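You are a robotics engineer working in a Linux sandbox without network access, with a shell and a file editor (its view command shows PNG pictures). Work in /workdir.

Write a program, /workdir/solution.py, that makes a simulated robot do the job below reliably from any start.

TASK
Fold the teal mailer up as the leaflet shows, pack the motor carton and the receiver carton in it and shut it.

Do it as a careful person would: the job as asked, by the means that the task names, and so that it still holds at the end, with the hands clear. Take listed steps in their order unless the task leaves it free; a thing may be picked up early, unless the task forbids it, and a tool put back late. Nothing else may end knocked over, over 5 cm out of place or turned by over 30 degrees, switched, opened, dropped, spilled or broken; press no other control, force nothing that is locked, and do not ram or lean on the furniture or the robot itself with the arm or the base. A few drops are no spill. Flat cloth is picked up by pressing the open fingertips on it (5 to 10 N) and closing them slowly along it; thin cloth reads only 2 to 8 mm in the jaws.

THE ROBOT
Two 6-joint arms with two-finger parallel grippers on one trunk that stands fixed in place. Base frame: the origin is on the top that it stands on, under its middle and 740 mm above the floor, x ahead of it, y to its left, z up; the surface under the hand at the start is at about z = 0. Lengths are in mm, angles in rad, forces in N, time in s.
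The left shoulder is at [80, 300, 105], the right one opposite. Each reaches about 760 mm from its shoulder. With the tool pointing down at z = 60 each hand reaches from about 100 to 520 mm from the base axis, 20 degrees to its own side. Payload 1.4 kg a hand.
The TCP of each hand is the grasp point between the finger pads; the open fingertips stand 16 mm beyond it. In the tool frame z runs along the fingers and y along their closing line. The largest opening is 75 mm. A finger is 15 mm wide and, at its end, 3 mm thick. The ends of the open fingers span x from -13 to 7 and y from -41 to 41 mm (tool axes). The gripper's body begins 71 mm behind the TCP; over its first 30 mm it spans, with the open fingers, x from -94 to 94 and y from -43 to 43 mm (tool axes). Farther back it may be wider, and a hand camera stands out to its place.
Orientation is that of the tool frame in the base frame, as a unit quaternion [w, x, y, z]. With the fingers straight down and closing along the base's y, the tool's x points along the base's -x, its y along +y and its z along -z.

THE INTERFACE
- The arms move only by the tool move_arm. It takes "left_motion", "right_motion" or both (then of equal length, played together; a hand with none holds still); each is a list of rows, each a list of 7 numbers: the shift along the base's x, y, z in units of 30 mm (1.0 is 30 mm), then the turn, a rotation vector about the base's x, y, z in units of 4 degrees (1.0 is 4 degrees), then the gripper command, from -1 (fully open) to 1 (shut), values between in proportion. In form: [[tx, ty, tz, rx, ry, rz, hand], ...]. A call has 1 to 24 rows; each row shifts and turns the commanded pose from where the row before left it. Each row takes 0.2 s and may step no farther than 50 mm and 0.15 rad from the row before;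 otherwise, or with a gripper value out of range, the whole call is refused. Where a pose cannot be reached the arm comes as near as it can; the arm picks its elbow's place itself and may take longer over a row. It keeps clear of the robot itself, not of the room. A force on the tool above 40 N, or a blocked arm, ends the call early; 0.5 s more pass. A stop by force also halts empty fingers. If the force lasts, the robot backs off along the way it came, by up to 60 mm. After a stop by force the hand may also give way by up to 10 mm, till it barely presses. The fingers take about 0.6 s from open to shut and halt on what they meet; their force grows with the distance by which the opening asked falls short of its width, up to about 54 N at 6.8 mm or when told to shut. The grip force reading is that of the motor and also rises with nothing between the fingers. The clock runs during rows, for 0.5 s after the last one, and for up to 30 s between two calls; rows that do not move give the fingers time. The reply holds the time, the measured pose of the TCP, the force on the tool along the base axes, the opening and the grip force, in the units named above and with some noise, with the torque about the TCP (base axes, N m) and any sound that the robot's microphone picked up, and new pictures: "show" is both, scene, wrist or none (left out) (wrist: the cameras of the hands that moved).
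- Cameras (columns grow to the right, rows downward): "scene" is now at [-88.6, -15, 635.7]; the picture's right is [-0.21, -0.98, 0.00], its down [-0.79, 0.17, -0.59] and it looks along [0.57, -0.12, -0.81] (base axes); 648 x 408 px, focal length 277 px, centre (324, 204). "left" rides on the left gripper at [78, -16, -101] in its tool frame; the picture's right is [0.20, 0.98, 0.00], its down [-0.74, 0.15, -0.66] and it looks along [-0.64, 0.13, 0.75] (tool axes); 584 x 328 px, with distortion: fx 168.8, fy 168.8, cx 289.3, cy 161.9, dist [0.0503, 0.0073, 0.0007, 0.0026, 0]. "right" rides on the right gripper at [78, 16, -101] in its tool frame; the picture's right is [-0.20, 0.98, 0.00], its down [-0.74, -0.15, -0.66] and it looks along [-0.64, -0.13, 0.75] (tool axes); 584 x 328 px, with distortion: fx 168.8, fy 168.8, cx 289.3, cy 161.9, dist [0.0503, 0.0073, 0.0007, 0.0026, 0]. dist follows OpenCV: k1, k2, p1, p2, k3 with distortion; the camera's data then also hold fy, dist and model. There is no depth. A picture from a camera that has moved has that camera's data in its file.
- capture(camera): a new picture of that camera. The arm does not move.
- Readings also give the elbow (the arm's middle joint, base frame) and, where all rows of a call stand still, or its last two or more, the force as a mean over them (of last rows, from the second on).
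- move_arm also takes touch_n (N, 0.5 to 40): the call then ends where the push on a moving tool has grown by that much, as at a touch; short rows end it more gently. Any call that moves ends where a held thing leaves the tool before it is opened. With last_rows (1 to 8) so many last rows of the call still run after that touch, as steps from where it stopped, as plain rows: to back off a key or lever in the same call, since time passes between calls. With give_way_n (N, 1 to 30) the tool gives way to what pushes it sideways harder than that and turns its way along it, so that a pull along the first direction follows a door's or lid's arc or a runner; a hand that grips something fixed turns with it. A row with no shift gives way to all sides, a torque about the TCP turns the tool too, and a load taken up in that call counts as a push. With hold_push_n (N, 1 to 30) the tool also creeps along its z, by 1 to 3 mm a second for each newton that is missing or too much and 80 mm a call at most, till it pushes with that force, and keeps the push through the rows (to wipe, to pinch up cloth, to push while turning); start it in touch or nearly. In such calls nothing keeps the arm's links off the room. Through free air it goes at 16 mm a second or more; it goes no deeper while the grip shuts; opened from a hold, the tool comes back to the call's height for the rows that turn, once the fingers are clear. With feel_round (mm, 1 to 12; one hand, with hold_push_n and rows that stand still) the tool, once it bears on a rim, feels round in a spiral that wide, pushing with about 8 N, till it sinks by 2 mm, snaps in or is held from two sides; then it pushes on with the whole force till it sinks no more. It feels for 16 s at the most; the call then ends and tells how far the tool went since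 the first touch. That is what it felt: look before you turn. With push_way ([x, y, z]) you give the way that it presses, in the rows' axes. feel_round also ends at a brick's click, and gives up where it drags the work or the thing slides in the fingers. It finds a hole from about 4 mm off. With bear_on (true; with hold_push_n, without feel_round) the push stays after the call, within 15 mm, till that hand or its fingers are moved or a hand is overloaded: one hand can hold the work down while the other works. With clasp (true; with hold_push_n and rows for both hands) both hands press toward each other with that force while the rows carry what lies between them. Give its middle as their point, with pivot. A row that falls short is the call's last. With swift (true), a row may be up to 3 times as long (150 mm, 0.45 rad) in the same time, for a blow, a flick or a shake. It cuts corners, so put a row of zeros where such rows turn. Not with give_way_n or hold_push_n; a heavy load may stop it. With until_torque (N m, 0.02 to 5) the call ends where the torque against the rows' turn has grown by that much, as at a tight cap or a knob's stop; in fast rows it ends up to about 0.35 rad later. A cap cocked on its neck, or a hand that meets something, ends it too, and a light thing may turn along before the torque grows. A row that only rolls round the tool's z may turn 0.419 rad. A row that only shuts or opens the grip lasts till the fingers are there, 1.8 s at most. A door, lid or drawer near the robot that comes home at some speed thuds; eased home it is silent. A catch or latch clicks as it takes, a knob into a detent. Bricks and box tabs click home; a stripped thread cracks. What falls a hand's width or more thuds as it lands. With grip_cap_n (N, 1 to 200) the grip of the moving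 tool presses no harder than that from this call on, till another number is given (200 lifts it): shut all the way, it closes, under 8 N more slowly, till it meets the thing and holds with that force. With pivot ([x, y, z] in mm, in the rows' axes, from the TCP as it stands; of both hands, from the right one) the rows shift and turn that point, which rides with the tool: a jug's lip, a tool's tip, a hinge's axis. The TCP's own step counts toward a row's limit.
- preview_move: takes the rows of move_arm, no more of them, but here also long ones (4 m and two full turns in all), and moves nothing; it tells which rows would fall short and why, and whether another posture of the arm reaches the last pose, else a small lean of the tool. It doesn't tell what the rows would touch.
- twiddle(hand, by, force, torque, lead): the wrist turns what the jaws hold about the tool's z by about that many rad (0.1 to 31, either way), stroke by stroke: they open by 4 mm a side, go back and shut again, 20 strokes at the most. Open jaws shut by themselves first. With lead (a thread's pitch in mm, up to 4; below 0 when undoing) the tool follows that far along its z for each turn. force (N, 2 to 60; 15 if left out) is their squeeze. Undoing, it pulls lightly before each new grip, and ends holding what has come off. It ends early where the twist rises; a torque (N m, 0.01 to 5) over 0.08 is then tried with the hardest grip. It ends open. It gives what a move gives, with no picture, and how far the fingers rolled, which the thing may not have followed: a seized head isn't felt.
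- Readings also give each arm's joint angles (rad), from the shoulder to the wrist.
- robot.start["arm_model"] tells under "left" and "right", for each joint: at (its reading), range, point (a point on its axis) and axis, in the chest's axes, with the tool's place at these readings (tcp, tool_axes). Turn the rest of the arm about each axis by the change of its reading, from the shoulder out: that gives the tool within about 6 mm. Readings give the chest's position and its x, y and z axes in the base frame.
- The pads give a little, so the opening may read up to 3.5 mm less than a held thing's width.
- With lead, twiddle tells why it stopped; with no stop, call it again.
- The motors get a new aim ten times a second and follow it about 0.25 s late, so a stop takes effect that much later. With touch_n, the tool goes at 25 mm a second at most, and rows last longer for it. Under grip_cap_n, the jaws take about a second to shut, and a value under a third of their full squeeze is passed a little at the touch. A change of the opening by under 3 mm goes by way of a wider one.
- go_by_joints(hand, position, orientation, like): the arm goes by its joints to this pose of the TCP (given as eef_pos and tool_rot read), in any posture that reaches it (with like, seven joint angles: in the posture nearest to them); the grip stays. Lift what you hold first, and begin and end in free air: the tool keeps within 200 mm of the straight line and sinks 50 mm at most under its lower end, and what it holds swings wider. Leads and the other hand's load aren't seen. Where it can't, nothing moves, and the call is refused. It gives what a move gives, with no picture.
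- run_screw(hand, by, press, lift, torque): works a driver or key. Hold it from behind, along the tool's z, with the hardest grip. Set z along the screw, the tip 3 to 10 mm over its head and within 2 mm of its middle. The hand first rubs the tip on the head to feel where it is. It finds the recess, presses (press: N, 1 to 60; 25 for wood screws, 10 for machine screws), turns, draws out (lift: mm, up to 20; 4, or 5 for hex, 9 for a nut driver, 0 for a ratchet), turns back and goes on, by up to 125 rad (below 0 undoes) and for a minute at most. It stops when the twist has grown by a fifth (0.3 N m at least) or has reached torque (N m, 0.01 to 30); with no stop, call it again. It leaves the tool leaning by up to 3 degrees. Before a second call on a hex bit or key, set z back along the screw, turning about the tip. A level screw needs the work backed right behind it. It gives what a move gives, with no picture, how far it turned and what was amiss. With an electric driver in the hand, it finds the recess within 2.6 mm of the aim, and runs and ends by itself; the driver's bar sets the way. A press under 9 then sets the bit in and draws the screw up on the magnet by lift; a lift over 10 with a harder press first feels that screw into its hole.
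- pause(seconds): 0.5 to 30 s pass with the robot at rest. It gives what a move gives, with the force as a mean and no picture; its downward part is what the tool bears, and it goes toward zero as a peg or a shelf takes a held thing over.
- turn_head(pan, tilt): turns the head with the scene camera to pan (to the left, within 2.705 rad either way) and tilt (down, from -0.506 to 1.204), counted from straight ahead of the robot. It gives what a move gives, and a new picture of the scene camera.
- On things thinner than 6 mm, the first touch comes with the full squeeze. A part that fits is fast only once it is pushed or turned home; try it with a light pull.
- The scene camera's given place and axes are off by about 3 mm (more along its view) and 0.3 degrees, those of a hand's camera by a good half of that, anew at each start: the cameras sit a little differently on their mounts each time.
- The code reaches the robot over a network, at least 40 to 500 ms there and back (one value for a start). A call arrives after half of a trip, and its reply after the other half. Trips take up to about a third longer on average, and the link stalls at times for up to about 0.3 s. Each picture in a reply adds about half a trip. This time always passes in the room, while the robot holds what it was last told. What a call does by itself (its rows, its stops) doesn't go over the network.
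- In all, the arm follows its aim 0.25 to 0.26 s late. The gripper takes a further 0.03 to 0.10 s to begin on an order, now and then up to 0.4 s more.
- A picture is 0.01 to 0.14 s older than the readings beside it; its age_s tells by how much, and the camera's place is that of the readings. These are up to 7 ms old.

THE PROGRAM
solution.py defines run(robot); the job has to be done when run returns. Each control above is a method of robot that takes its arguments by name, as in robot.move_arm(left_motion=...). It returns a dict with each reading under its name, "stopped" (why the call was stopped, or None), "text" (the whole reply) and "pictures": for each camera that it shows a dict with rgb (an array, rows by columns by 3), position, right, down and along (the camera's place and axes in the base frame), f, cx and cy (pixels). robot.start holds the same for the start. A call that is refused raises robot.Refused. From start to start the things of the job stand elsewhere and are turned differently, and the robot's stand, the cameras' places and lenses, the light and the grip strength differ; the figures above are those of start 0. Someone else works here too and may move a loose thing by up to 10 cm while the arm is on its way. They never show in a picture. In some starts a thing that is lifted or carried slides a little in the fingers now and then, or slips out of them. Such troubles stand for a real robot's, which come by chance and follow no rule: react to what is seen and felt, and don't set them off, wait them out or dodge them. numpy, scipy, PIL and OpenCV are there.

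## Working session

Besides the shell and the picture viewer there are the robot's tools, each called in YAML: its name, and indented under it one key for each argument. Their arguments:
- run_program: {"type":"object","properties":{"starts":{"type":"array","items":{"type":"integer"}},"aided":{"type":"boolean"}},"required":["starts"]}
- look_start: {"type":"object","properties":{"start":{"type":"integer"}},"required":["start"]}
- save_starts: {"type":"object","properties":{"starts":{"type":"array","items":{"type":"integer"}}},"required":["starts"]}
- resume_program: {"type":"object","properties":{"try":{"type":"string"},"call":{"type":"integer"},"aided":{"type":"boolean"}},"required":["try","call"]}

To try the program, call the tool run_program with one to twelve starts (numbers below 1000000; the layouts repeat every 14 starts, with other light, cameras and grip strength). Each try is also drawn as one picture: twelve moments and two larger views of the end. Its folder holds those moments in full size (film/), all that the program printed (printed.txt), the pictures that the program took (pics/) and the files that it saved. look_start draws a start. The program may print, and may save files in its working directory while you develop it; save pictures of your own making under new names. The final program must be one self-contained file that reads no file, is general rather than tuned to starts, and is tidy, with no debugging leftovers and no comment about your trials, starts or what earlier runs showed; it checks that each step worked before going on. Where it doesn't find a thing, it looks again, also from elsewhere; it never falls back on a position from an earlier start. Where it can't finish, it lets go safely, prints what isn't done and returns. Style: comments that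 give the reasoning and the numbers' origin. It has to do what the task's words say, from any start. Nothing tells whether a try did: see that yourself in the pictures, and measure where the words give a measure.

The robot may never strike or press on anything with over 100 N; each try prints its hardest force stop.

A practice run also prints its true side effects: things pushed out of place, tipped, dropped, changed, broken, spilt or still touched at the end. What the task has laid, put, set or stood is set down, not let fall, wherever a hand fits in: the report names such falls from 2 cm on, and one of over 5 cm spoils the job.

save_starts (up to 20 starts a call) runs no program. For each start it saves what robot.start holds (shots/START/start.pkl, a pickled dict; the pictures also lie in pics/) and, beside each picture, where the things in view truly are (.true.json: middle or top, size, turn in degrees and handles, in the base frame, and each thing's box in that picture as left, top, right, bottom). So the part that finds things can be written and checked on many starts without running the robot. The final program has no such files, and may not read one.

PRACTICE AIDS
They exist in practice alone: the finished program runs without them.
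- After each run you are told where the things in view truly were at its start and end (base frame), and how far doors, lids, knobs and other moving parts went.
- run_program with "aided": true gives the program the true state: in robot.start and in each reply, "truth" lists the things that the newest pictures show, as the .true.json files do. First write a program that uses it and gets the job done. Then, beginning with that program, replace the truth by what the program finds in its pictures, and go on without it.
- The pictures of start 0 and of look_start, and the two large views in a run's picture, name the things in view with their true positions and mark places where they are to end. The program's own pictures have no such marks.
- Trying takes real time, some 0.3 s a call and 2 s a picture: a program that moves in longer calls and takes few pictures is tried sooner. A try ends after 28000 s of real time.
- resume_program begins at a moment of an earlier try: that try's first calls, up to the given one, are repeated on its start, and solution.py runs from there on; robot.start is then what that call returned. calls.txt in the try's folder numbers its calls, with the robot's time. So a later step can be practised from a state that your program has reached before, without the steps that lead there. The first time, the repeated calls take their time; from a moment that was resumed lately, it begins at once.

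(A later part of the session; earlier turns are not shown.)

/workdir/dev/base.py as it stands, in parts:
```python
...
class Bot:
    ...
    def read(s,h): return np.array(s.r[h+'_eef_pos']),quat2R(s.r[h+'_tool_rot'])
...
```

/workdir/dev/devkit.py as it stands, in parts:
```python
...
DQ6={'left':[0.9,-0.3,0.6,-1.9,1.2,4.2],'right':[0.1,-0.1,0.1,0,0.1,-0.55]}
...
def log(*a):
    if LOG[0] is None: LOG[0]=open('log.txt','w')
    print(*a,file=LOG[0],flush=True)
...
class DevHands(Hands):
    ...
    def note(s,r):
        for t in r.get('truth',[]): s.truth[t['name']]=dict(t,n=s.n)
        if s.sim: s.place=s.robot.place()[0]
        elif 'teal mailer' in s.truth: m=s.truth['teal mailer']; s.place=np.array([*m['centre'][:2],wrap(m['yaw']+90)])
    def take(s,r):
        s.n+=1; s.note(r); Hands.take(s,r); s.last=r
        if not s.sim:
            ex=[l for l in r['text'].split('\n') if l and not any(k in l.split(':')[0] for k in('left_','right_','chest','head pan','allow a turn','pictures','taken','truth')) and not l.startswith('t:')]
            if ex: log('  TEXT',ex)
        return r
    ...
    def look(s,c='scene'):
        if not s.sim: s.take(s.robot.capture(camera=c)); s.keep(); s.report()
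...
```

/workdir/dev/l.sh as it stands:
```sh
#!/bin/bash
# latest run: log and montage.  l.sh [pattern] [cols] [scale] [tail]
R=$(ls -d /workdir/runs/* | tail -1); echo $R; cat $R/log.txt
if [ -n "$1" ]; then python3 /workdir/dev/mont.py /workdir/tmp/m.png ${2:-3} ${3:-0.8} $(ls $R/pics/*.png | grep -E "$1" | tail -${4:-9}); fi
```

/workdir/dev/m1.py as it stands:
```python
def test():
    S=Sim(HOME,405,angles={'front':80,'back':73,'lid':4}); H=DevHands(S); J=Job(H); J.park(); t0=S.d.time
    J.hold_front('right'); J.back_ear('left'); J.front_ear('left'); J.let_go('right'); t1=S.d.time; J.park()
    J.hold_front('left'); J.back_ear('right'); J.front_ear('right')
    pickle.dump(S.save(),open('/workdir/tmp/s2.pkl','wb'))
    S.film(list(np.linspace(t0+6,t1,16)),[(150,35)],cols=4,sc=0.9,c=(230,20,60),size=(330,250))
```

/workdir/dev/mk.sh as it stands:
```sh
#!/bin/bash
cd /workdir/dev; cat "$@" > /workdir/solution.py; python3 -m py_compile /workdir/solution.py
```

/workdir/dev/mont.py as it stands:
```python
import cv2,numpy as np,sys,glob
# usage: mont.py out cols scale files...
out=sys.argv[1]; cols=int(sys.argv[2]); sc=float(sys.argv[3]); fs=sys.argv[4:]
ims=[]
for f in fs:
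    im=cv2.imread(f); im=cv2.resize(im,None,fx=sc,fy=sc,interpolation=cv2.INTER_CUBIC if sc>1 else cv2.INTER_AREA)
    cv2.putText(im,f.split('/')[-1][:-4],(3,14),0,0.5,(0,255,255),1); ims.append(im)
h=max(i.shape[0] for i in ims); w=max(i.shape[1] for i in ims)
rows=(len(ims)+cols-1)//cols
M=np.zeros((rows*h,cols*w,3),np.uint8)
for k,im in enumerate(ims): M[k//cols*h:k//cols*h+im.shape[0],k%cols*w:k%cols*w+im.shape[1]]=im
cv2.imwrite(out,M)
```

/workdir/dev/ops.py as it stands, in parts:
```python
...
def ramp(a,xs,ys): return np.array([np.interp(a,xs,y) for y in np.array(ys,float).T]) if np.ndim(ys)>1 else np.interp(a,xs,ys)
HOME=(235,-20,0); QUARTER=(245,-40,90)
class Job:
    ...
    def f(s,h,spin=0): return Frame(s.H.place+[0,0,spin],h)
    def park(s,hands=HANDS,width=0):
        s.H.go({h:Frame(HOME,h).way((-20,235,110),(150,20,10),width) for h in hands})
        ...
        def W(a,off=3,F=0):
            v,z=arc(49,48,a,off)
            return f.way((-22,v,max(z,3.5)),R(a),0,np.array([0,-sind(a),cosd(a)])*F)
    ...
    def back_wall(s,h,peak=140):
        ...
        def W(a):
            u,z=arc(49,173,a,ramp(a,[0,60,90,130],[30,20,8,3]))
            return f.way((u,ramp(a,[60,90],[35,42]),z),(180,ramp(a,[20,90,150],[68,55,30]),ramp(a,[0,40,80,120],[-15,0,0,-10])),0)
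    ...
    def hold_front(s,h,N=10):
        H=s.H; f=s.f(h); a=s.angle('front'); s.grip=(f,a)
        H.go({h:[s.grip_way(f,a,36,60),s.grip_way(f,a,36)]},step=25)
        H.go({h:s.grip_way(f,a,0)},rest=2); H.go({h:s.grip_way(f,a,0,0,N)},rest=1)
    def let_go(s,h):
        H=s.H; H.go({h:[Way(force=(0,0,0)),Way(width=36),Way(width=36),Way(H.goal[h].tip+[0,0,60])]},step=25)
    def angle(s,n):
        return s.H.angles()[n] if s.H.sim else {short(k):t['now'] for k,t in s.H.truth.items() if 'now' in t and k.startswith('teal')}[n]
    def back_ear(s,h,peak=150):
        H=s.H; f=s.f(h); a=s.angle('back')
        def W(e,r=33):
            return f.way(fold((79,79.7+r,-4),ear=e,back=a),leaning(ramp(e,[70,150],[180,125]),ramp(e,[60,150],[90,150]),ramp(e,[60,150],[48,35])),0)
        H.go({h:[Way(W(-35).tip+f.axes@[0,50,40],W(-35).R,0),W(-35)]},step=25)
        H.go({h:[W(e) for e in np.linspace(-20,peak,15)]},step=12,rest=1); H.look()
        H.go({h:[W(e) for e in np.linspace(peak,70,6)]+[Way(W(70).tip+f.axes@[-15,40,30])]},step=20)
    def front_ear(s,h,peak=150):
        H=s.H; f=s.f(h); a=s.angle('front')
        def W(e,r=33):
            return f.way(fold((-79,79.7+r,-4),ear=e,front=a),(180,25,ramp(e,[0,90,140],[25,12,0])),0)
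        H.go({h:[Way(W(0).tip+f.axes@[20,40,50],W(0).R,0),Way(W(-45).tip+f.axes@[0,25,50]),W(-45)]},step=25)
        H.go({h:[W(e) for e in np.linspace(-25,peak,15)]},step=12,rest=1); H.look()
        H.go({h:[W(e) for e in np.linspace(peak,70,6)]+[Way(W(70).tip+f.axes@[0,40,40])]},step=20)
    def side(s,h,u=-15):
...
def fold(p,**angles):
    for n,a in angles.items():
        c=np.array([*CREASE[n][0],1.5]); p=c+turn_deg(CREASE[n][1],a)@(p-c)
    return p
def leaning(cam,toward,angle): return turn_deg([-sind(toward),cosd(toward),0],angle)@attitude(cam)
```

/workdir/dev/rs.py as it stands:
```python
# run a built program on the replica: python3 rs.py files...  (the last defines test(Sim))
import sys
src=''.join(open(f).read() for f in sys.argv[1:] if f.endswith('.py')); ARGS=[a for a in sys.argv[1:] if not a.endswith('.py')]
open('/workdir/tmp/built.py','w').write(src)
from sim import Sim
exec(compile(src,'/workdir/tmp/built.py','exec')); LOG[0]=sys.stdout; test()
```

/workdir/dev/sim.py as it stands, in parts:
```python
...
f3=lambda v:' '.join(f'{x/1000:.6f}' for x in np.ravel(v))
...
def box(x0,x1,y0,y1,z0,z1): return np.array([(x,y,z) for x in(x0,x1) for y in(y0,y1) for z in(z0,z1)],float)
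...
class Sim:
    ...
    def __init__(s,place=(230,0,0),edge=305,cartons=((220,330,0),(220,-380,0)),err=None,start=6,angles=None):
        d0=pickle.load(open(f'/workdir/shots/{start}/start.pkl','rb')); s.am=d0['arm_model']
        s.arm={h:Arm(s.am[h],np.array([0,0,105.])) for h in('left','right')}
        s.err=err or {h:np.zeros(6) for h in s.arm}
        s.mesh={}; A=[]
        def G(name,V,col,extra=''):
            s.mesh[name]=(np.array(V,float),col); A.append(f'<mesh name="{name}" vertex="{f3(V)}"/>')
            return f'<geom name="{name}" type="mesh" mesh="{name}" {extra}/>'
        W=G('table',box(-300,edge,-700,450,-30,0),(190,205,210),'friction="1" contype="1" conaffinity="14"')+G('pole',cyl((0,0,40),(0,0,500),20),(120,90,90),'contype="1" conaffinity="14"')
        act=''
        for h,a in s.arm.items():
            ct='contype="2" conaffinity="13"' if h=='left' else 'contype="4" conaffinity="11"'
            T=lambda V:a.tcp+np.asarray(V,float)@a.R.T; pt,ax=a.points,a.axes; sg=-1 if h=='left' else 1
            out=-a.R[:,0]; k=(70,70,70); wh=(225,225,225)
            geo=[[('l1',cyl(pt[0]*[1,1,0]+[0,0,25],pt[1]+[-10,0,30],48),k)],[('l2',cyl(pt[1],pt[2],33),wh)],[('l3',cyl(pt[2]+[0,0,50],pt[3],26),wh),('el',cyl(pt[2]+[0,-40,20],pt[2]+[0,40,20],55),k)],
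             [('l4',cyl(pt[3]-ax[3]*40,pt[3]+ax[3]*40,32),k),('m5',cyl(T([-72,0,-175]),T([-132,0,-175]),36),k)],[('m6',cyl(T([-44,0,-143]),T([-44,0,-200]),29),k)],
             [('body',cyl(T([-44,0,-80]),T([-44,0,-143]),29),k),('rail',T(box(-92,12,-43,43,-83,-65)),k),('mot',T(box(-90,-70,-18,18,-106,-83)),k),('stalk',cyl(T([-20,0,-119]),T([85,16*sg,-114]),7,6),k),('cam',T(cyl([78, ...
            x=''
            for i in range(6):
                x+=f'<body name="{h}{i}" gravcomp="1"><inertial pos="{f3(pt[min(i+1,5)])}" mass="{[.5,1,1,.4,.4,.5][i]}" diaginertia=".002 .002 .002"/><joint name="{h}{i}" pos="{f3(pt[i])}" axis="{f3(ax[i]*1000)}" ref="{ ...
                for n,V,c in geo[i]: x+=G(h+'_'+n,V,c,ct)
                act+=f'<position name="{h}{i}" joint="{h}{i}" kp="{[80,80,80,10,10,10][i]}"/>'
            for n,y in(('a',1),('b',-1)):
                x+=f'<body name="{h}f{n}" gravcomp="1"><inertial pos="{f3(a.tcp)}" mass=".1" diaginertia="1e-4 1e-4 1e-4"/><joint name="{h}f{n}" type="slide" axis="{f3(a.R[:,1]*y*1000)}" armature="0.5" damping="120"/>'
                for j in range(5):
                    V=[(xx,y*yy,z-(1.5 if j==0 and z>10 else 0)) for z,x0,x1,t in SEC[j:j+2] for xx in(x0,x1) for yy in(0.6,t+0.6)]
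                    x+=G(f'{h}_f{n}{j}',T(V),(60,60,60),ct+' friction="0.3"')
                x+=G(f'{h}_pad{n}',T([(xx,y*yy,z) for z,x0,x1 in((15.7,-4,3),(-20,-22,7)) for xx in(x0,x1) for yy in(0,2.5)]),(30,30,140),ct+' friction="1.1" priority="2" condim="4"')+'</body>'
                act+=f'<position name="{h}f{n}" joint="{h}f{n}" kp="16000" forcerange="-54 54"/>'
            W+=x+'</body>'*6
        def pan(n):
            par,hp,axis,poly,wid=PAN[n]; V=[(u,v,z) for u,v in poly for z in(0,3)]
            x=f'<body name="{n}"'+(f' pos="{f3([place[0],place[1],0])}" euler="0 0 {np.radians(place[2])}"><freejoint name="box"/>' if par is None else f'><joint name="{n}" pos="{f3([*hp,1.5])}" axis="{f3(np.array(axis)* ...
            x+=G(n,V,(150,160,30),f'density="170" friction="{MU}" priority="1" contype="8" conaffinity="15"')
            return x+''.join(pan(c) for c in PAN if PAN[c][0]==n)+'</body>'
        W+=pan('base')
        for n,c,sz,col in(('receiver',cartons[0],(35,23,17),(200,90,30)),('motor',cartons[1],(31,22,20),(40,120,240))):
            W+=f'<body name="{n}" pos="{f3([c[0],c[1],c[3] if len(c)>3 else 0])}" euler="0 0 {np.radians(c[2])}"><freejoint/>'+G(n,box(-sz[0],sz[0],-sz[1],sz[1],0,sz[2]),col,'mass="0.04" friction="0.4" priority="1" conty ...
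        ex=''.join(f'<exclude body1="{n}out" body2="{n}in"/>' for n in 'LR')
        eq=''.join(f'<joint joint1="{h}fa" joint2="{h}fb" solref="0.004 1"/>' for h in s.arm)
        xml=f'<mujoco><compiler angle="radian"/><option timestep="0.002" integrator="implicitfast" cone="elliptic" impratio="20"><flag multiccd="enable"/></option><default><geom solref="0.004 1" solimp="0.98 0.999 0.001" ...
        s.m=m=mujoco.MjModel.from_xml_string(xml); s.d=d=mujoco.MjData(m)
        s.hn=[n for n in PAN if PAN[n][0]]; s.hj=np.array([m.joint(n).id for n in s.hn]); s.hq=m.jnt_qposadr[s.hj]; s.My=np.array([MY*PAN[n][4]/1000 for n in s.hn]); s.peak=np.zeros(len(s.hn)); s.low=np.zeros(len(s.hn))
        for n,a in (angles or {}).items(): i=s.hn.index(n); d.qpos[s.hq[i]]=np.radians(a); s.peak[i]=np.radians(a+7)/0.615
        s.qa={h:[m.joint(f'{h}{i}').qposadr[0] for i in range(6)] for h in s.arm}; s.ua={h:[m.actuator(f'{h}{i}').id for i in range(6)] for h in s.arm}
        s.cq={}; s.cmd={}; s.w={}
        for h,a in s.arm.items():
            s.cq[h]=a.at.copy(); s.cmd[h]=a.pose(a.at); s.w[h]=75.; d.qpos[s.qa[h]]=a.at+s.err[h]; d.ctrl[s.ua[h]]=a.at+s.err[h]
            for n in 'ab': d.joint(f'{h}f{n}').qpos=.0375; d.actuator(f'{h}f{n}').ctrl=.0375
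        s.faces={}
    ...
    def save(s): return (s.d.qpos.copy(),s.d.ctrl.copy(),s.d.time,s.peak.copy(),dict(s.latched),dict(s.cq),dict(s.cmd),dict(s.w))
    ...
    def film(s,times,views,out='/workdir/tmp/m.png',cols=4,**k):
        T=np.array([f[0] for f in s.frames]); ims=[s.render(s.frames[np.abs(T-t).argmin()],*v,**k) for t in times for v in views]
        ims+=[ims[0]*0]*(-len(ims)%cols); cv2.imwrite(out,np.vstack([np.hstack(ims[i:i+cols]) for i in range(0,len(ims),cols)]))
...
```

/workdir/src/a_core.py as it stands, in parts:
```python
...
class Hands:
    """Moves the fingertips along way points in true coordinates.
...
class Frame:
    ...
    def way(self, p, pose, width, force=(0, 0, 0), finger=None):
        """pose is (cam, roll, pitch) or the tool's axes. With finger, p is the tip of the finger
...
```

View /workdir/tmp/m.png

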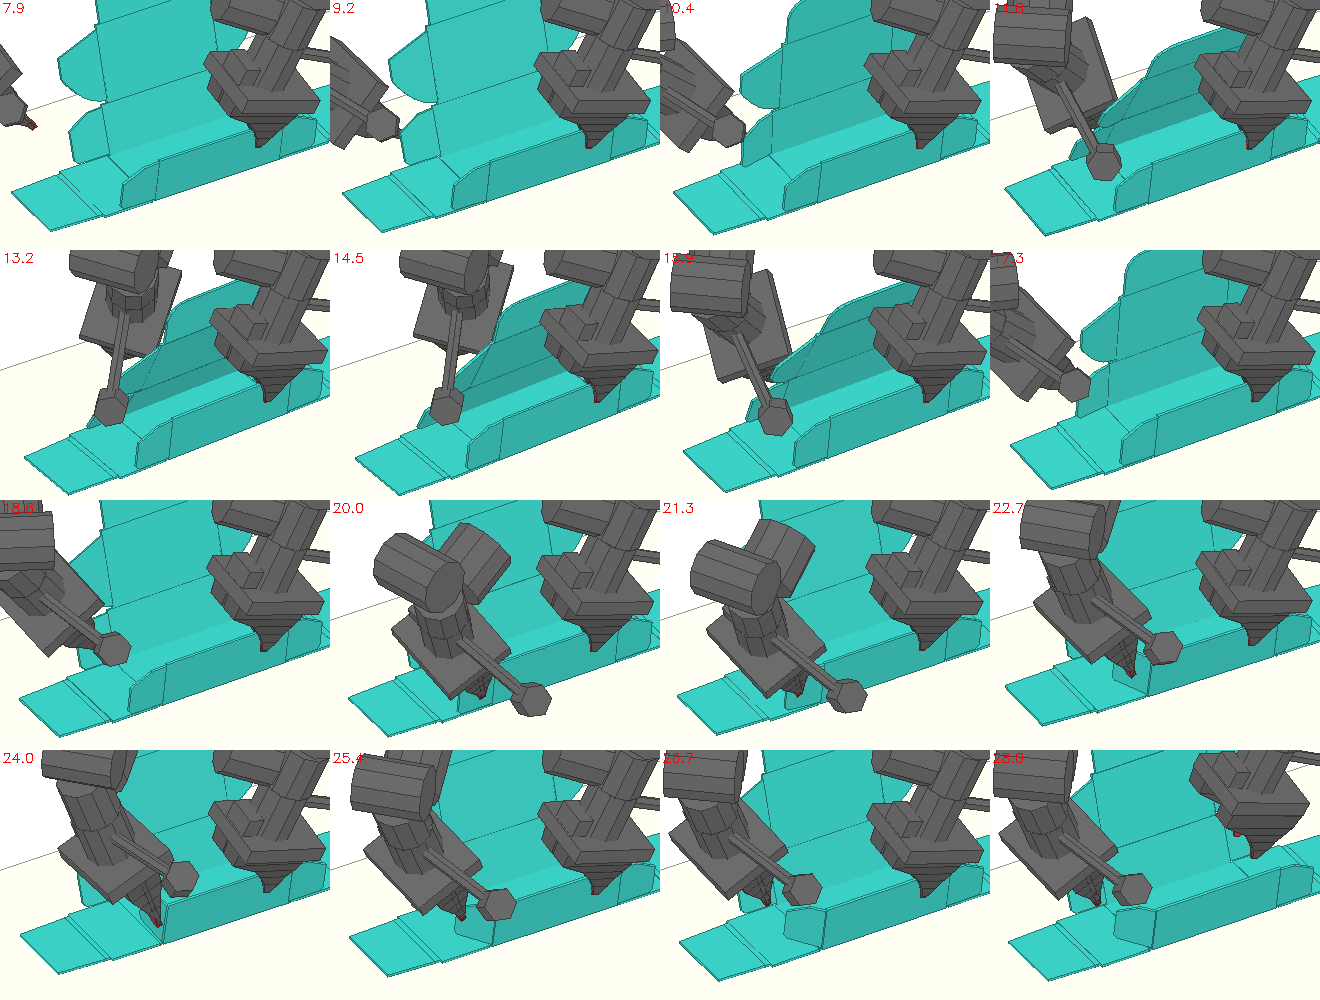

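```bash
cd /workdir/dev; python3 - <<'E'
s=open('sim.py').read()
s=s.replace("s.m=m=mujoco.MjModel.from_xml_string(xml); s.d=d=mujoco.MjData(m)","s.m=m=mujoco.MjModel.from_xml_string(xml); s.d=d=mujoco.MjData(m); j=m.joint('box').dofadr[0]; m.dof_armature[j:j+6]=[.1,.1,.1,4e-4,4e-4,4e-4]; mujoco.mj_setConst(m,d)")
s=s.replace('armature="2e-5"','armature="5e-5"').replace('solref="0.004 1" solimp="0.98 0.999 0.001"','solref="0.006 1" solimp="0.95 0.99 0.001"')
s=s.replace('''            x+=G(n,V,(150,160,30),f'density="170" friction="{MU}" priority="1" contype="8" conaffinity="15"')''','''            g=G(n,V,(150,160,30),f'density="170" friction="{MU}" priority="1" contype="8" conaffinity="15"')
            if n in('base','front','back','lid') or n[1:] in('out','top'): V=np.array(V); g=g.replace(f'type="mesh" mesh="{n}"',f'type="box" pos="{f3(V.mean(0))}" size="{f3(np.ptp(V,axis=0)/2)}"')
            x+=g''')
s=s.replace('''W=G('table',box(-300,edge,-700,450,-30,0),(190,205,210),'friction="1" contype="1" conaffinity="14"')''','''W=G('table',box(-300,edge,-700,450,-30,0),(190,205,210),'friction="1" contype="1" conaffinity="14"').replace('type="mesh" mesh="table"',f'type="box" pos="{f3([edge/2-150,-125,-15])}" size="{f3([edge/2+150,575,15])}"')''')
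open('sim.py','w').write(s)
s=open('ops.py').read()
s=s.replace("def W(e,r=33):\n            return f.way(fold((79,79.7+r,-4)","def W(e,r=35):\n            return f.way(fold((49+ramp(e,[20,90,150],[10,10,14]),79.7+r,-4)")
open('ops.py','w').write(s)
E
time python3 rs.py ../src/a_core.py devkit.py ops.py m1.py
```

```text
#1 t1.8 l [-23.2 235.4 111.2] err [-3.2  0.4  1.2] F [ 0.4 -0.3 -0.6] w 0
#1 t1.8 r [-22.8 235.  111.2] err [-2.8  0.   1.2] F [ 0.3 -0.3 -1. ] w 0
     [235. -20.  -0.] tilt 0 front=80 back=71 lid=3 | 
#2 t4.9 r [-56.5  49.8  33.5] err [-1.3  1.8 -2.5] F [-0.2  0.2  1.3] w 36.0
#3 t5.8 r [-54.9  49.2  34. ] err [ 0.3  0.9 -2. ] F [-0.6  0.3  1.3] w 2.3
     [234.9 -19.6   0.2] tilt 0 front=80 back=71 lid=3 | r_pad/front:108
#4 t6.9 r [-55.   49.2  33.6] err [ 0.5  1.  -2.4] F [-0.8  0.5 -8.3] w 2.3
     [235.1 -19.5   0.3] tilt 0 front=80 back=71 lid=3 | r_pad/front:116
#5 t9.0 l [ 73.5 105.5   2.5] err [-0.9  0.1 -0.5] F [0.1 0.  0.1] w 0
     [236.4 -19.8   0.4] tilt 0 front=79 back=71 lid=3 | r_pad/front:116 r_f0/front:26 r_f1/front:8 r_f2/front:27
#6 t13.9 l [29.7 63.1 23. ] err [ 0.9 -0.3  1. ] F [-0.2  0.   0.1] w 0
     [238.6 -30.5   0. ] tilt 0 front=79 back=70 lid=3 Lbe=32 Lwing=63 | r_pad/front:139 l_pad/table:2 l_f1/Lbe:0 r_f0/front:16 r_f1/front:17 r_f2/front:28 l_f0/Lbe:2 l_pad/Lbe:2 l_rail/Lwing:11 l_f3/Lwing:1 l_f4/Lwing:1 l_m5/right_m5:4
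#7 t18.0 l [ 21.9 142.2  51.9] err [1. 0. 1.] F [-0.1 -0.5 -0.5] w 0
     [223.1 -25.    0.7] tilt 0 front=82 back=71 lid=3 Lbe=32 Lwing=63 | l_m5/right_m5:14 r_pad/front:132 r_f0/front:20 r_f1/front:29 r_f2/front:30 l_rail/Lwing:1 l_f4/Lwing:1 l_f3/Lwing:1 l_f1/Lbe:4 l_f2/Lbe:0
#8 t20.5 l [-77.5 100.7  25.2] err [-0.5  1.6 -2.2] F [-0.3  0.6  1.3] w 0
     [220.2 -24.8   0.9] tilt 0 front=83 back=71 lid=3 Lbe=32 Lwing=63 | r_pad/front:141 r_f0/front:22 r_f1/front:23 r_f2/front:27
#9 t24.0 l [-29.   70.3  29.6] err [ 5.7  9.8 -4.6] F [-1.7 -2.7 -1.2] w 0
     [225.1 -32.    0.1] tilt 0 front=82 back=64 lid=2 Lfe=124 Lbe=32 Lwing=102 | r_pad/front:131 l_f0/Lfe:3 r_f0/front:24 r_f1/front:7 r_f2/front:39 l_pad/Lfe:6 l_rail/Lwing:2
#10 t26.1 l [-26.5 141.1  77.1] err [ 1.  -0.5  1.8] F [ 0.  -0.5 -1.1] w 0
     [225.6 -30.6   0.4] tilt 0 front=81 back=71 lid=3 Lfe=70 Lbe=32 Lwing=63 | l_rail/Lwing:2 l_pad/Lfe:3 r_pad/front:128 r_f1/front:0 r_f2/front:1 r_f0/front:9
#11 t28.0 r [-47.8  39.8  98.5] err [ 0.8 -1.4  2.5] F [ 0.2 -0.3 -1.6] w 36.0
     [228.1 -26.4   0.5] tilt 0 front=80 back=71 lid=3 Lfe=69 Lbe=32 Lwing=63 | r_pad/front:111 r_f0/front:0 r_f1/front:0 r_f2/front:4
#12 t30.5 l [-10.9 242.3 109.8] err [ 0.3  0.8 -0.2] F [-0.1 -0.3 -0.2] w 0
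#12 t30.5 r [-14.8 228.9 109.6] err [ 0.2  0.4 -0.4] F [-0.1 -0.1 -0.2] w 0
#13 t33.6 l [-56.6  49.9  33.2] err [-1.5  1.9 -2.8] F [-0.1  0.2  1.1] w 36.0
#14 t34.5 l [-54.9  49.3  33.7] err [ 0.4  0.9 -2.2] F [-0.5  0.3  1.1] w 2.3
     [228.1 -27.1   0.3] tilt 0 front=79 back=71 lid=3 Lfe=69 Lbe=32 Lwing=63 | l_pad/front:108
#15 t35.6 l [-55.1  49.3  33. ] err [ 1.8  1.1 -3. ] F [-1.   0.6 -8.4] w 2.2
     [229.7 -26.9   0.2] tilt 0 front=79 back=71 lid=3 Lfe=69 Lbe=32 Lwing=63 | l_pad/front:138 l_f0/front:9 l_f1/front:0 l_f2/front:12
#16 t37.7 r [ 73.5 105.7   2.4] err [-3.  -0.5 -0.7] F [0.6 0.5 0.5] w 0
     [229.  -25.7   0. ] tilt 0 front=79 back=70 lid=3 Lfe=69 Lbe=32 Lwing=63 | l_f0/front:13 l_f1/front:23 l_f2/front:38 l_pad/front:131
#17 t42.6 r [36.  63.7 21.5] err [-0.4 -0.2 -0.4] F [ 0.1 -0.  -0.1] w 0
     [226. -15.  -0.] tilt 0 front=80 back=70 lid=3 Lfe=69 Lbe=32 Lwing=63 Rbe=28 Rwing=60 | r_pad/table:2 l_f0/front:22 l_f1/front:26 l_f2/front:35 l_pad/front:141 r_f0/Rbe:2 r_pad/Rbe:4 r_rail/Rwing:14 r_f3/Rwing:3 r_f4/Rwing:3
#18 t46.7 r [ 24.7 142.2  51.6] err [0.9 0.2 0.7] F [-0.1 -0.5 -0.6] w 0
     [214.9 -21.6  -0.3] tilt 0 front=82 back=71 lid=3 Lfe=69 Lbe=32 Lwing=63 Rbe=27 Rwing=63 | l_pad/front:144 l_f0/front:36 l_f1/front:28 l_f2/front:40 r_rail/Rwing:5 r_f3/Rwing:1 r_f4/Rwing:1 r_f1/Rbe:2 r_f2/Rbe:1
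#19 t49.2 r [-78.8 102.   25.5] err [-0.6  1.3 -2. ] F [-0.2  0.5  1.2] w 0
     [213.8 -20.6  -0.7] tilt 0 front=82 back=70 lid=3 Lfe=69 Lbe=32 Lwing=63 Rbe=28 Rwing=63 | l_f0/front:27 l_f1/front:22 l_f2/front:43 l_pad/front:142
#20 t52.7 r [-31.1  78.7  29.4] err [ 2.7 10.4 -4.7] F [-1.2 -3.  -0.8] w 0
     [216.1  -6.9   0.3] tilt 0 front=82 back=64 lid=2 Lfe=69 Lbe=32 Lwing=63 Rfe=106 Rbe=28 Rwing=92 | l_f0/front:34 l_f1/front:18 l_f2/front:42 l_pad/front:138 r_f0/Rfe:6 r_pad/Rfe:6 r_f1/Rfe:4 r_rail/Rwing:2 l_f3/front:29
#21 t54.8 r [-24.1 149.   76.6] err [ 1.  -0.3  1.4] F [ 0.  -0.4 -0.9] w 0
     [215.5  -8.4  -0.2] tilt 0 front=82 back=71 lid=3 Lfe=69 Lbe=32 Lwing=63 Rfe=63 Rbe=28 Rwing=63 | l_pad/front:132 r_rail/Rwing:2 r_pad/Rfe:3 l_f0/front:3 l_f1/front:4 l_f2/front:10 l_f3/front:47
real	0m9.109s
user	0m9.213s
sys	0m0.069s
```

```bash
cd /workdir/dev; python3 - <<'E'
s=open('sim.py').read()
s=s.replace('for yy in(0.6,t+0.6)]','for yy in(1.0 if j==0 else 1.6,t+0.6)]')
s=s.replace("""ct+' friction="1.1" priority="2" condim="4"')+'</body>'""","""ct+' friction="1.1" priority="2" condim="4"').replace(f'type="mesh" mesh="{h}_pad{n}"',f'type="box" pos="{f3(T([-0.5,y*1.5,4]))}" xyaxes="{f3(a.R.T[:2]*1000)}" size="{f3([4.5,1.5,11.7])}"')+'</body>'""")
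s=s.replace('forcerange="-54 54"','forcerange="-30 30"')
open('sim.py','w').write(s)
s=open('ops.py').read()
s=s.replace("leaning(ramp(e,[70,150],[180,125]),ramp(e,[60,150],[90,150]),ramp(e,[60,150],[48,35]))","(180,ramp(e,[60,150],[48,40]),ramp(e,[0,70],[12,34]))")
s=s.replace("ramp(e,[20,90,150],[10,10,14])","ramp(e,[-20,20,90,150],[16,12,10,14])")
open('ops.py','w').write(s)
E
time python3 rs.py ../src/a_core.py devkit.py ops.py m1.py | head -24
```

```text
#1 t1.8 l [-23.2 235.4 111.2] err [-3.2  0.4  1.2] F [ 0.4 -0.3 -0.6] w 0
#1 t1.8 r [-22.8 235.  111.2] err [-2.8  0.   1.2] F [ 0.3 -0.3 -1. ] w 0
     [235. -20.  -0.] tilt 0 front=80 back=71 lid=3 | 
#2 t4.9 r [-56.5  49.8  33.5] err [-1.3  1.8 -2.5] F [-0.2  0.2  1.3] w 36.0
#3 t5.8 r [-54.9  49.2  34. ] err [ 0.3  0.9 -2. ] F [-0.6  0.3  1.3] w 2.5
     [235.  -19.6   0.1] tilt 0 front=80 back=71 lid=3 | r_pad/front:60
#4 t6.9 r [-54.9  49.2  33.7] err [ 0.2  1.1 -2.3] F [-0.6  0.4 -8.5] w 2.5
     [234.9 -19.7   0.1] tilt 0 front=80 back=71 lid=3 | r_pad/front:60
#5 t9.2 l [ 76.1 105.8   6.5] err [-1.4  0.5 -2.2] F [-0.   0.4  0.7] w 0
     [234.9 -19.8   0.1] tilt 0 front=80 back=73 lid=3 | r_pad/front:60
#6 t12.7 l [35.  59.5 19.8] err [ 3.7  5.9 -2.1] F [ 0.1 -2.5 -1.3] w 0
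     [235.5 -20.9  -0.4] tilt 0 front=80 back=75 lid=3 Lbe=146 | l_f2/Lbe:0 r_pad/front:60 l_f1/Lbe:1 l_f0/Lbe:2 l_pad/Lbe:3 l_f3/Lwing:0 l_f4/Lwing:0
#7 t14.8 l [  7.7 137.8  53.6] err [ 1.2 -0.3  2.1] F [ 0.3 -0.7 -0.7] w 0
     [235.4 -20.9  -0.3] tilt 0 front=80 back=72 lid=3 Lbe=84 | l_pad/Lbe:2 r_pad/front:60
#8 t17.1 l [-81.7 100.8  23.9] err [-0.7  1.5 -2.2] F [-0.3  0.6  1.4] w 0
     [235.3 -20.9  -0.3] tilt 0 front=80 back=71 lid=3 Lbe=83 | r_pad/front:60
#9 t20.6 l [-37.1  64.5  31.6] err [-0.8  9.9 -3.2] F [-0.5 -3.  -1.6] w 0
     [237.1 -22.4  -1.5] tilt 0 front=80 back=71 lid=3 Lfe=147 Lbe=83 | r_pad/front:60 l_f0/Lfe:2 l_pad/Lfe:3
#10 t22.7 l [-27.2 136.6  78. ] err [ 1.1 -0.4  1.8] F [ 0.  -0.5 -1.1] w 0
     [236.4 -22.1  -1. ] tilt 0 front=80 back=71 lid=3 Lfe=84 Lbe=83 | l_pad/Lfe:2 r_pad/front:60
#11 t24.6 r [-53.1  46.3  98.7] err [ 2.7 -0.5  2.7] F [-0.2 -0.6 -1.8] w 36.0
     [236.3 -22.1  -0.9] tilt 0 front=80 back=71 lid=3 Lfe=84 Lbe=83 | r_pad/front:60
#12 t27.1 l [-24.8 237.6 109.8] err [ 0.3  1.  -0.2] F [-0.1 -0.3 -0.3] w 0
#12 t27.1 r [-17.4 233.7 109.6] err [ 0.2  0.4 -0.4] F [-0.1 -0.1 -0.2] w 0Traceback (most recent call last):
  File "/workdir/dev/rs.py", line 6, in <module>
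    exec(compile(src,'/workdir/tmp/built.py','exec')); LOG[0]=sys.stdout; test()
                                                                          ~~~~^^
  File "/workdir/tmp/built.py", line 480, in test
    J.hold_front('left'); J.back_ear('right'); J.front_ear('right')
    ~~~~~~~~~~~~^^^^^^^^
  File "/workdir/tmp/built.py", line 432, in hold_front
    H.go({h:[s.grip_way(f,a,36,60),s.grip_way(f,a,36)]},step=25)
    ~~~~^^^^^^^^^^^^^^^^^^^^^^^^^^^^^^^^^^^^^^^^^^^^^^^^^^^^^^^^
  File "/workdir/tmp/built.py", line 330, in go
    log(f"#{s.n} t{s.reading['t']:.1f}",h[0],f.local(t),'err',f.axes.T@(t-s.goal[h].tip),'F',f.axes.T@s.force(h),'w',s.width(h))
    ~~~^^^^^^^^^^^^^^^^^^^^^^^^^^^^^^^^^^^^^^^^^^^^^^^^^^^^^^^^^^^^^^^^^^^^^^^^^^^^^^^^^^^^^^^^^^^^^^^^^^^^^^^^^^^^^^^^^^^^^^^^^
  File "/workdir/tmp/built.py", line 285, in log
    print(*a,file=LOG[0],flush=True)
    ~~~~~^^^^^^^^^^^^^^^^^^^^^^^^^^^
BrokenPipeError: [Errno 32] Broken pipe
Exception ignored on flushing sys.stdout:
BrokenPipeError: [Errno 32] Broken pipe

real	0m4.887s
user	0m4.897s
sys	0m0.117s
```

```bash
cd /workdir/dev; cat > m1.py <<'E'
def test():
    S=Sim(HOME,405,angles={'front':80,'back':73,'lid':4,'Lfe':83,'Rfe':83,'Lbe':83,'Rbe':83}); H=DevHands(S); J=Job(H); J.park(); t0=S.d.time
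    J.hold_front('left'); J.side('right'); t1=S.d.time; J.hold_front('right'); J.side('left')
    pickle.dump(S.save(),open('/workdir/tmp/s3.pkl','wb'))
    S.film(list(np.linspace(t0+7,t1-3,16)),[(175,15)],cols=4,sc=0.9,c=(230,-100,70),size=(330,250))
E
sed -i "s/t=f\"{s.place} tilt {tilt:.0f} \"+' '.join(f'{n}={a:.0f}' for n,a in s.angles().items() if abs(a)>1.5)/A=s.angles(); old=s.__dict__.setdefault('old',{}); A={n:a for n,a in A.items() if abs(a-old.get(n,0))>1.5}; old.update(A); t=f\"{s.place} tilt {tilt:.0f} \"+' '.join(f'{n}={a:.0f}' for n,a in A.items())/" devkit.py
time python3 rs.py ../src/a_core.py devkit.py ops.py m1.py > /workdir/tmp/o.txt; cat /workdir/tmp/o.txt | cut -c1-190
```

```text
#1 t1.8 l [-23.2 235.4 111.2] err [-3.2  0.4  1.2] F [ 0.4 -0.3 -0.6] w 0
#1 t1.8 r [-22.8 235.  111.2] err [-2.8  0.   1.2] F [ 0.3 -0.3 -1. ] w 0
     [235. -20.  -0.] tilt 0 front=80 back=71 lid=3 Lfe=83 Lbe=83 Rfe=83 Rbe=83 | 
#2 t4.9 l [-56.5  49.8  33.2] err [-1.5  1.8 -2.7] F [-0.1  0.2  1.1] w 36.0
     [235. -20.  -0.] tilt 0  | 
#3 t5.8 l [-54.8  49.2  33.7] err [ 0.1  0.9 -2.3] F [-0.5  0.3  1.2] w 2.5
     [234.7 -20.4  -0.1] tilt 0  | l_pad/front:60
#4 t6.9 l [-54.8  49.2  33.4] err [ 0.1  1.1 -2.6] F [-0.5  0.4 -8.7] w 2.5
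     [234.7 -20.3  -0.2] tilt 0  | l_pad/front:60
#5 t8.6 l [-52.9  49.4  65.1] err [-0.6  0.7  1.1] F [ 0.3 -0.5 -1.2] w 2.5
#5 t8.6 r [-13.2 239.1  28.8] err [-1.4 -0.3 -1.2] F [ 0.  -0.1  0. ] w 0
     [232.  -21.   -0.3] tilt 14 front=66 | l_pad/front:60
#6 t10.5 r [-14.  192.7   3.5] err [-0.4  0.4 -0.5] F [0.1 0.  0.2] w 0
     [231.9 -18.    0.3] tilt 12 front=68 back=70 Rout=2 | l_pad/front:60 r_f1/Rin:1
#7 t12.2 l [-54.6  49.3  33.3] err [-1.2  3.1 -2.7] F [ -0.1   0.1 -11.3] w 2.5
#7 t12.2 r [-14.4 192.9  11.3] err [ 1.1  1.  -0.6] F [-0.1 -0.4 -0. ] w 0
     [233.5 -17.9   0.3] tilt 0 front=80 Rout=8 Rtop=5 Rin=4 | l_pad/front:60 r_f1/Rin:1
#8 t16.1 r [-13.6  90.9 106.9] err [ 0.2  0.9 -1.3] F [ 0.1 -0.9 -0. ] w 0
     [233.2 -18.    0. ] tilt 0 Rfe=87 Rbe=86 Rout=82 Rtop=7 Rin=6 | l_pad/front:60 r_f1/Rin:1 r_pad/Rin:1
#9 t18.6 r [-13.2 101.1  82.9] err [ 0.6 -1.3  4.2] F [ 0.2 -0.9 -1.6] w 75.0
     [233.2 -18.    0. ] tilt 0 Rout=84 Rin=8 | l_pad/front:60 r_pad/Rin:1
#10 t20.7 r [-13.   60.9  62.5] err [ 0.7 -3.2  6.7] F [ 0.8 -2.1 -2.9] w 68.3
     [233.2 -17.9   0. ] tilt 0 Rfe=98 Rbe=94 Rout=92 Rtop=49 Rin=13 | l_pad/front:60 r_pad/Rin:2 r_pad/Rout:3
#11 t22.8 r [-12.3  61.6  40.5] err [ 1.6 -3.4  5.7] F [ 0.6 -1.2 -3.6] w 49.3
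     [233.3 -17.7   0.1] tilt 0 Rfe=91 Rbe=91 Rtop=92 Rin=18 | l_pad/front:60 r_pad/Rin:3 r_pad/Rout:7
#12 t24.7 l [-52.4  44.4  98.8] err [ 0.9 -1.3  2.8] F [ 0.1 -0.4 -1.6] w 36.0
     [233.4 -17.6   0.1] tilt 0  | l_pad/front:60 r_pad/Rin:3 r_pad/Rout:2
#13 t27.2 l [-17.7 233.1 109.7] err [ 0.2  0.5 -0.3] F [-0.1 -0.2 -0.4] w 0
     [233.4 -17.6   0.1] tilt 0 Rfe=90 Rout=90 | r_pad/Rin:3 r_pad/Rout:2
#14 t29.3 r [-11.9  76.   28.7] err [ 2.5 -9.3  7.2] F [ 0.7  0.5 -4.3] w 18.4
     [234.  -11.4  -0.1] tilt 0 Rbe=89 Rin=71 | r_pad/Rin:4 r_pad/Rout:5
#15 t30.4 r [-11.9  81.6  27.6] err [ 2.5 -7.7  7.6] F [ 0.8  0.1 -8.1] w 8.6
     [234.  -10.9  -0. ] tilt 2 Rtop=90 Rin=90 | r_pad/Rin:33 r_pad/Rout:31 click R:1
#16 t31.9 r [-28.9  88.   92.1] err [ 0.6 -1.1  2.1] F [ 0.1 -0.  -1.4] w 30.0
     [233.8 -11.1   0.1] tilt 0  | r_pad/Rin:29 r_pad/Rout:30
#17 t33.4 r [-19.  244.5 109.4] err [ 0.3  0.6 -0.6] F [-0.1 -0.2 -0.5] w 0
#18 t36.5 r [-56.   49.8  33.5] err [-1.4  1.8 -2.5] F [-0.1  0.2  1.3] w 36.0
#19 t37.4 r [-54.3  49.2  33.9] err [-0.1  1.  -2.1] F [-0.5  0.3  1.4] w 2.5
     [233.3 -10.7   0.2] tilt 0  | r_pad/front:60
#20 t38.5 r [-54.3  49.2  33.6] err [-0.1  1.1 -2.4] F [-0.5  0.5 -8.5] w 2.5
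     [233.3 -10.8   0.2] tilt 0  | r_pad/front:60
#21 t40.2 r [-54.1  49.4  65.1] err [-0.5  0.8  1. ] F [ 0.3 -0.5 -1.2] w 2.5
#21 t40.2 l [-15.9 239.3  28.9] err [-1.7 -0.2 -1.1] F [ 0.  -0.2 -0. ] w 0
     [232.7 -10.3   0.3] tilt 2  | r_pad/front:60
#22 t42.1 l [-14.6 189.6   4. ] err [-0.1 -0.2  0. ] F [0.  0.4 0.3] w 0
     [232.8 -10.6   0.2] tilt 2 front=79 | r_pad/front:60 l_rail/receiver:5 l_f1/Lin:0
#23 t43.8 r [-54.1  49.3  33.5] err [-1.3  2.9 -2.5] F [ -0.2   0.1 -11.1] w 2.5
#23 t43.8 l [-13.6 191.8  12. ] err [1.1 0.2 0.1] F [-0.1 -0.2 -0.1] w 0
     [232.1 -12.8  -0. ] tilt 0 front=81 Lout=8 Ltop=5 Lin=4 | l_f1/Lin:1 r_pad/front:60
#24 t47.7 l [-13.3  90.8 106.6] err [ 0.3  1.  -1.6] F [ 0. -1. -0.] w 0
     [231.9 -12.8   0.2] tilt 0 Lfe=87 Lbe=86 Lout=82 Ltop=7 Lin=6 | l_f1/Lin:1 r_pad/front:60 l_pad/Lin:1
#25 t50.2 l [-13.  100.8  82.9] err [ 0.5 -1.4  4.2] F [ 0.3 -0.9 -1.4] w 75.0
     [231.9 -12.9   0.2] tilt 0 Lout=85 | l_pad/Lin:1 r_pad/front:60
#26 t52.3 l [-12.7  60.6  63.3] err [ 0.9 -3.4  7.6] F [ 0.8 -2.7 -3.3] w 68.3
     [231.9 -13.    0.2] tilt 0 Lfe=101 Lbe=95 Lout=92 Ltop=47 Lin=13 | l_pad/Lin:2 r_pad/front:60 l_pad/Lout:4
#27 t54.4 l [-12.2  61.6  40.9] err [ 1.7 -3.3  6.1] F [ 0.5 -1.3 -3.6] w 49.3
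     [232.  -13.3   0.1] tilt 0 Lfe=91 Lbe=91 Lout=91 Ltop=93 Lin=17 | l_pad/Lout:7 l_pad/Lin:3 r_pad/front:60
#28 t56.3 r [-51.7  44.5  98.6] err [ 1.1 -1.2  2.6] F [ 0.  -0.4 -1.5] w 36.0
     [232.1 -13.4   0.1] tilt 0 Lfe=90 | l_pad/Lout:2 l_pad/Lin:3 r_pad/front:60
#29 t58.8 r [-17.4 242.  109.6] err [ 0.2  0.4 -0.4] F [-0.1 -0.1 -0.2] w 0
     [232.1 -13.4   0.1] tilt 0  | l_pad/Lout:2 l_pad/Lin:3
#30 t60.9 l [-11.9  76.   29.4] err [ 2.3 -9.7  7.9] F [ 0.6  0.5 -4.3] w 18.4
     [232.8 -20.1   0.4] tilt 0 Lbe=89 Lout=89 Lin=71 | l_pad/Lout:6 l_pad/Lin:4
#31 t62.0 l [-11.9  81.7  28.3] err [ 2.4 -7.9  8.3] F [ 0.7  0.  -8. ] w 8.6
     [232.5 -20.4   0.2] tilt 2 Ltop=90 Lin=90 | l_pad/Lout:31 l_pad/Lin:33 click L:1
#32 t63.5 l [-28.8  88.2  92.3] err [ 0.5 -1.2  2.3] F [ 0.1 -0.  -1.4] w 30.0
     [232.4 -20.3   0.1] tilt 0  | l_pad/Lout:30 l_pad/Lin:33
#33 t65.0 l [-16.7 236.  109.6] err [ 0.3  0.7 -0.4] F [-0.1 -0.2 -0.7] w 0
real	0m8.428s
user	0m8.521s
sys	0m0.092s
```

View /workdir/tmp/m.png

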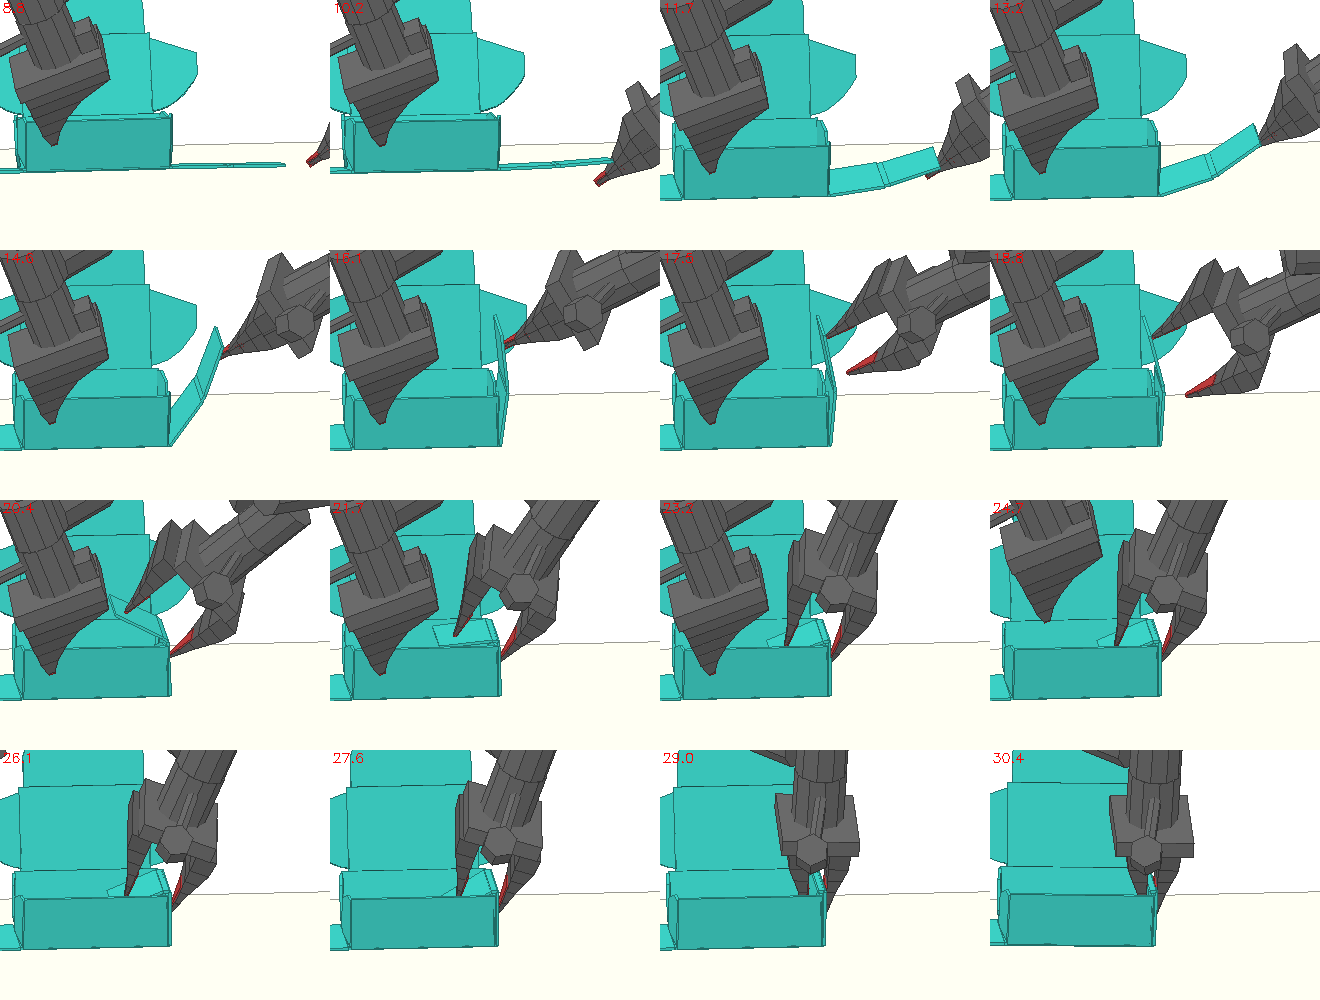

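```bash
cd /workdir/dev; ls ../runs/033*/pics | head; python3 - <<'E'
s=open('devkit.py').read()
s=s.replace("s.n+=1; s.note(r); Hands.take(s,r); s.last=r\n","s.n+=1; s.note(r); Hands.take(s,r); s.last=r\n        if r.get('pictures'): pickle.dump(dict(r=r,truth=s.truth,n=s.n),open(f'look{s.n:03d}.pkl','wb'))\n")
open('devkit.py','w').write(s)
E
cat > m1.py <<'E'
def run(robot):
    H=DevHands(robot,DQ6,('032_start6',43)); J=Job(H)
    try:
        J.back_wall('left'); H.look()
        if J.angle('back')<60: return
        J.hold_front('right'); J.back_ear('left'); J.front_ear('left'); J.let_go('right'); J.park(); H.look()
        J.hold_front('left'); J.back_ear('right'); J.front_ear('right'); H.look()
        if min(J.angle(n) for n in('Lfe','Rfe','Lbe','Rbe'))<60: return
        J.side('right')
    except GiveUp as e: log('GIVEUP',e)
E
./mk.sh ../src/a_core.py devkit.py ops.py m1.py
```

```text
080_scene.json
080_scene.png
```

resume_program:
  try: "032_start6"
  call: 43
  aided: true

```text
start 6: the program ran to its end; ended at 111 s after 2 calls; force stops 0; side effects: spares box is still touched; picture: runs/034_start6/film.png
truly, at the start (base frame, mm): teal mailer middle [261.0, -83.0, 2.0], turned 99.0 degrees; motor carton middle [277.0, -357.0, 10.0], turned -53.0 degrees; teal mailer inside top [257.0, -84.0, 3.0], turned 99.0 degrees; receiver carton middle [250.0, 218.0, 9.0], turned -4.0 degrees; teal mailer left inner wall middle [288.0, -262.0, 2.0], turned to -0.0 degrees (shut 90.0, open 0.0); teal mailer left front ear middle [353.0, -171.0, 2.0], turned to -0.0 degrees (shut 90.0, open 0.0); teal mailer left wall top middle [283.0, -229.0, 2.0], turned to -0.0 degrees (shut 90.0, open 0.0); teal mailer left outer wall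 middle [278.0, -196.0, 2.0], turned to -0.0 degrees (shut 90.0, open 0.0); teal mailer left back ear middle [199.0, -195.0, 2.0], turned to 0.0 degrees (shut 90.0, open 0.0); teal mailer front wall middle [339.0, -71.0, 2.0], turned to 0.0 degrees (shut 90.0, open 0.0); teal mailer right inner wall middle [233.0, 96.0, 2.0], turned to -0.0 degrees (shut 90.0, open 0.0); teal mailer right front ear middle [322.0, 29.0, 2.0], turned to -0.0 degrees (shut 90.0, open 0.0); teal mailer right wall top middle [238.0, 63.0, 2.0], turned to -0.0 degrees (shut 90.0, open 0.0); teal mailer left lid wing middle [120.0, -200.0, 2.0], turned to 0.0 degrees (shut 90.0, open 0.0); teal mailer back wall middle [182.0, -95.0, 2.0], turned to -0.0 degrees (shut 90.0, open 0.0); teal mailer right outer wall middle [243.0, 30.0, 2.0], turned to -0.0 degrees (shut 90.0, open 0.0)
truly, at the end (base frame, mm): teal mailer middle [232.0, -20.0, 2.0], turned -90.0 degrees; motor carton middle [277.0, -357.0, 10.0], turned -53.0 degrees; teal mailer inside top [236.0, -20.0, 3.0], turned -90.0 degrees; receiver carton middle [274.0, 252.0, 9.0], turned -6.0 degrees; teal mailer right outer wall middle [233.0, -134.0, 2.0], turned to 0.6 degrees (shut 90.0, open 0.0); teal mailer right front ear middle [175.0, -121.0, 30.0], turned to -13.5 degrees (shut 90.0, open 0.0); teal mailer front wall middle [179.0, -20.0, 31.0], turned to 83.1 degrees (shut 90.0, open 0.0); teal mailer right wall top middle [233.0, -168.0, 2.0], turned to 0.2 degrees (shut 90.0, open 0.0); teal mailer right back ear middle [311.0, -121.0, 2.0], turned to 0.6 degrees (shut 90.0, open 0.0); teal mailer back wall middle [312.0, -19.0, 2.0], turned to 0.1 degrees (shut 90.0, open 0.0); teal mailer right inner wall middle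 [233.0, -201.0, 3.0], turned to 0.0 degrees (shut 90.0, open 0.0); teal mailer left inner wall middle [231.0, 161.0, 2.0], turned to 0.0 degrees (shut 90.0, open 0.0); teal mailer left wall top middle [231.0, 128.0, 2.0], turned to 0.1 degrees (shut 90.0, open 0.0); teal mailer left front ear middle [174.0, 80.0, 30.0], turned to -13.5 degrees (shut 90.0, open 0.0); teal mailer right lid wing middle [390.0, -113.0, 2.0], turned to 0.6 degrees (shut 90.0, open 0.0); teal mailer left outer wall middle [231.0, 94.0, 2.0], turned to 0.0 degrees (shut 90.0, open 0.0)
truly, parts that move: teal mailer left inner wall turns from 90 (shut) to 0 (open) degrees: -0 at the start, -0 to -0 on the way, 0 at the end; teal mailer left front ear turns from 90 (shut) to 0 (open) degrees: -0 at the start, -13.5 to -0 on the way, -13.5 at the end; teal mailer left wall top turns from 90 (shut) to 0 (open) degrees: -0 at the start, -0 to 0.1 on the way, 0.1 at the end; teal mailer left outer wall turns from 90 (shut) to 0 (open) degrees: -0 at the start, -0 to -0 on the way, 0 at the end; teal mailer left back ear turns from 90 (shut) to 0 (open) degrees: 0 at the start, 0 to 0.4 on the way, 0.4 at the end; teal mailer front wall turns from 90 (shut) to 0 (open) degrees: 0 at the start, 0 to 83.2 on the way, 83.1 at the end; teal mailer right inner wall turns from 90 (shut) to 0 (open) degrees: -0 at the start, -0 to -0 on the way, 0 at the end; teal mailer right front ear turns from 90 (shut) to 0 (open) degrees: -0 at the start, -13.5 to -0 on the way, -13.5 at the end
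```

```bash
cd /workdir/dev; ./l.sh | cut -c1-200
```

```text
/workdir/runs/034_start6
#44 t107.8 r [-10.8  53.   11.5] err [-2.8 -2.  -2.5] F [0.  2.4 4.6] w 0.0
     [232. -20.   0.] tilt 0 front=83 Lfe=-14 Rfe=-14 
#45 t110.4 r [-14.3  58.6   0.1] err [-6.3  3.6 -3.9] F [  0.2   1.3 -14. ] w 0.0
     [232. -20.   0.] tilt 0  
  UNREACH left [432.3 119.5  64.5] 26.8 [0.07, 1.01, 0.95, 1.48, 0.49, -0.39]
GIVEUP unreachable
```

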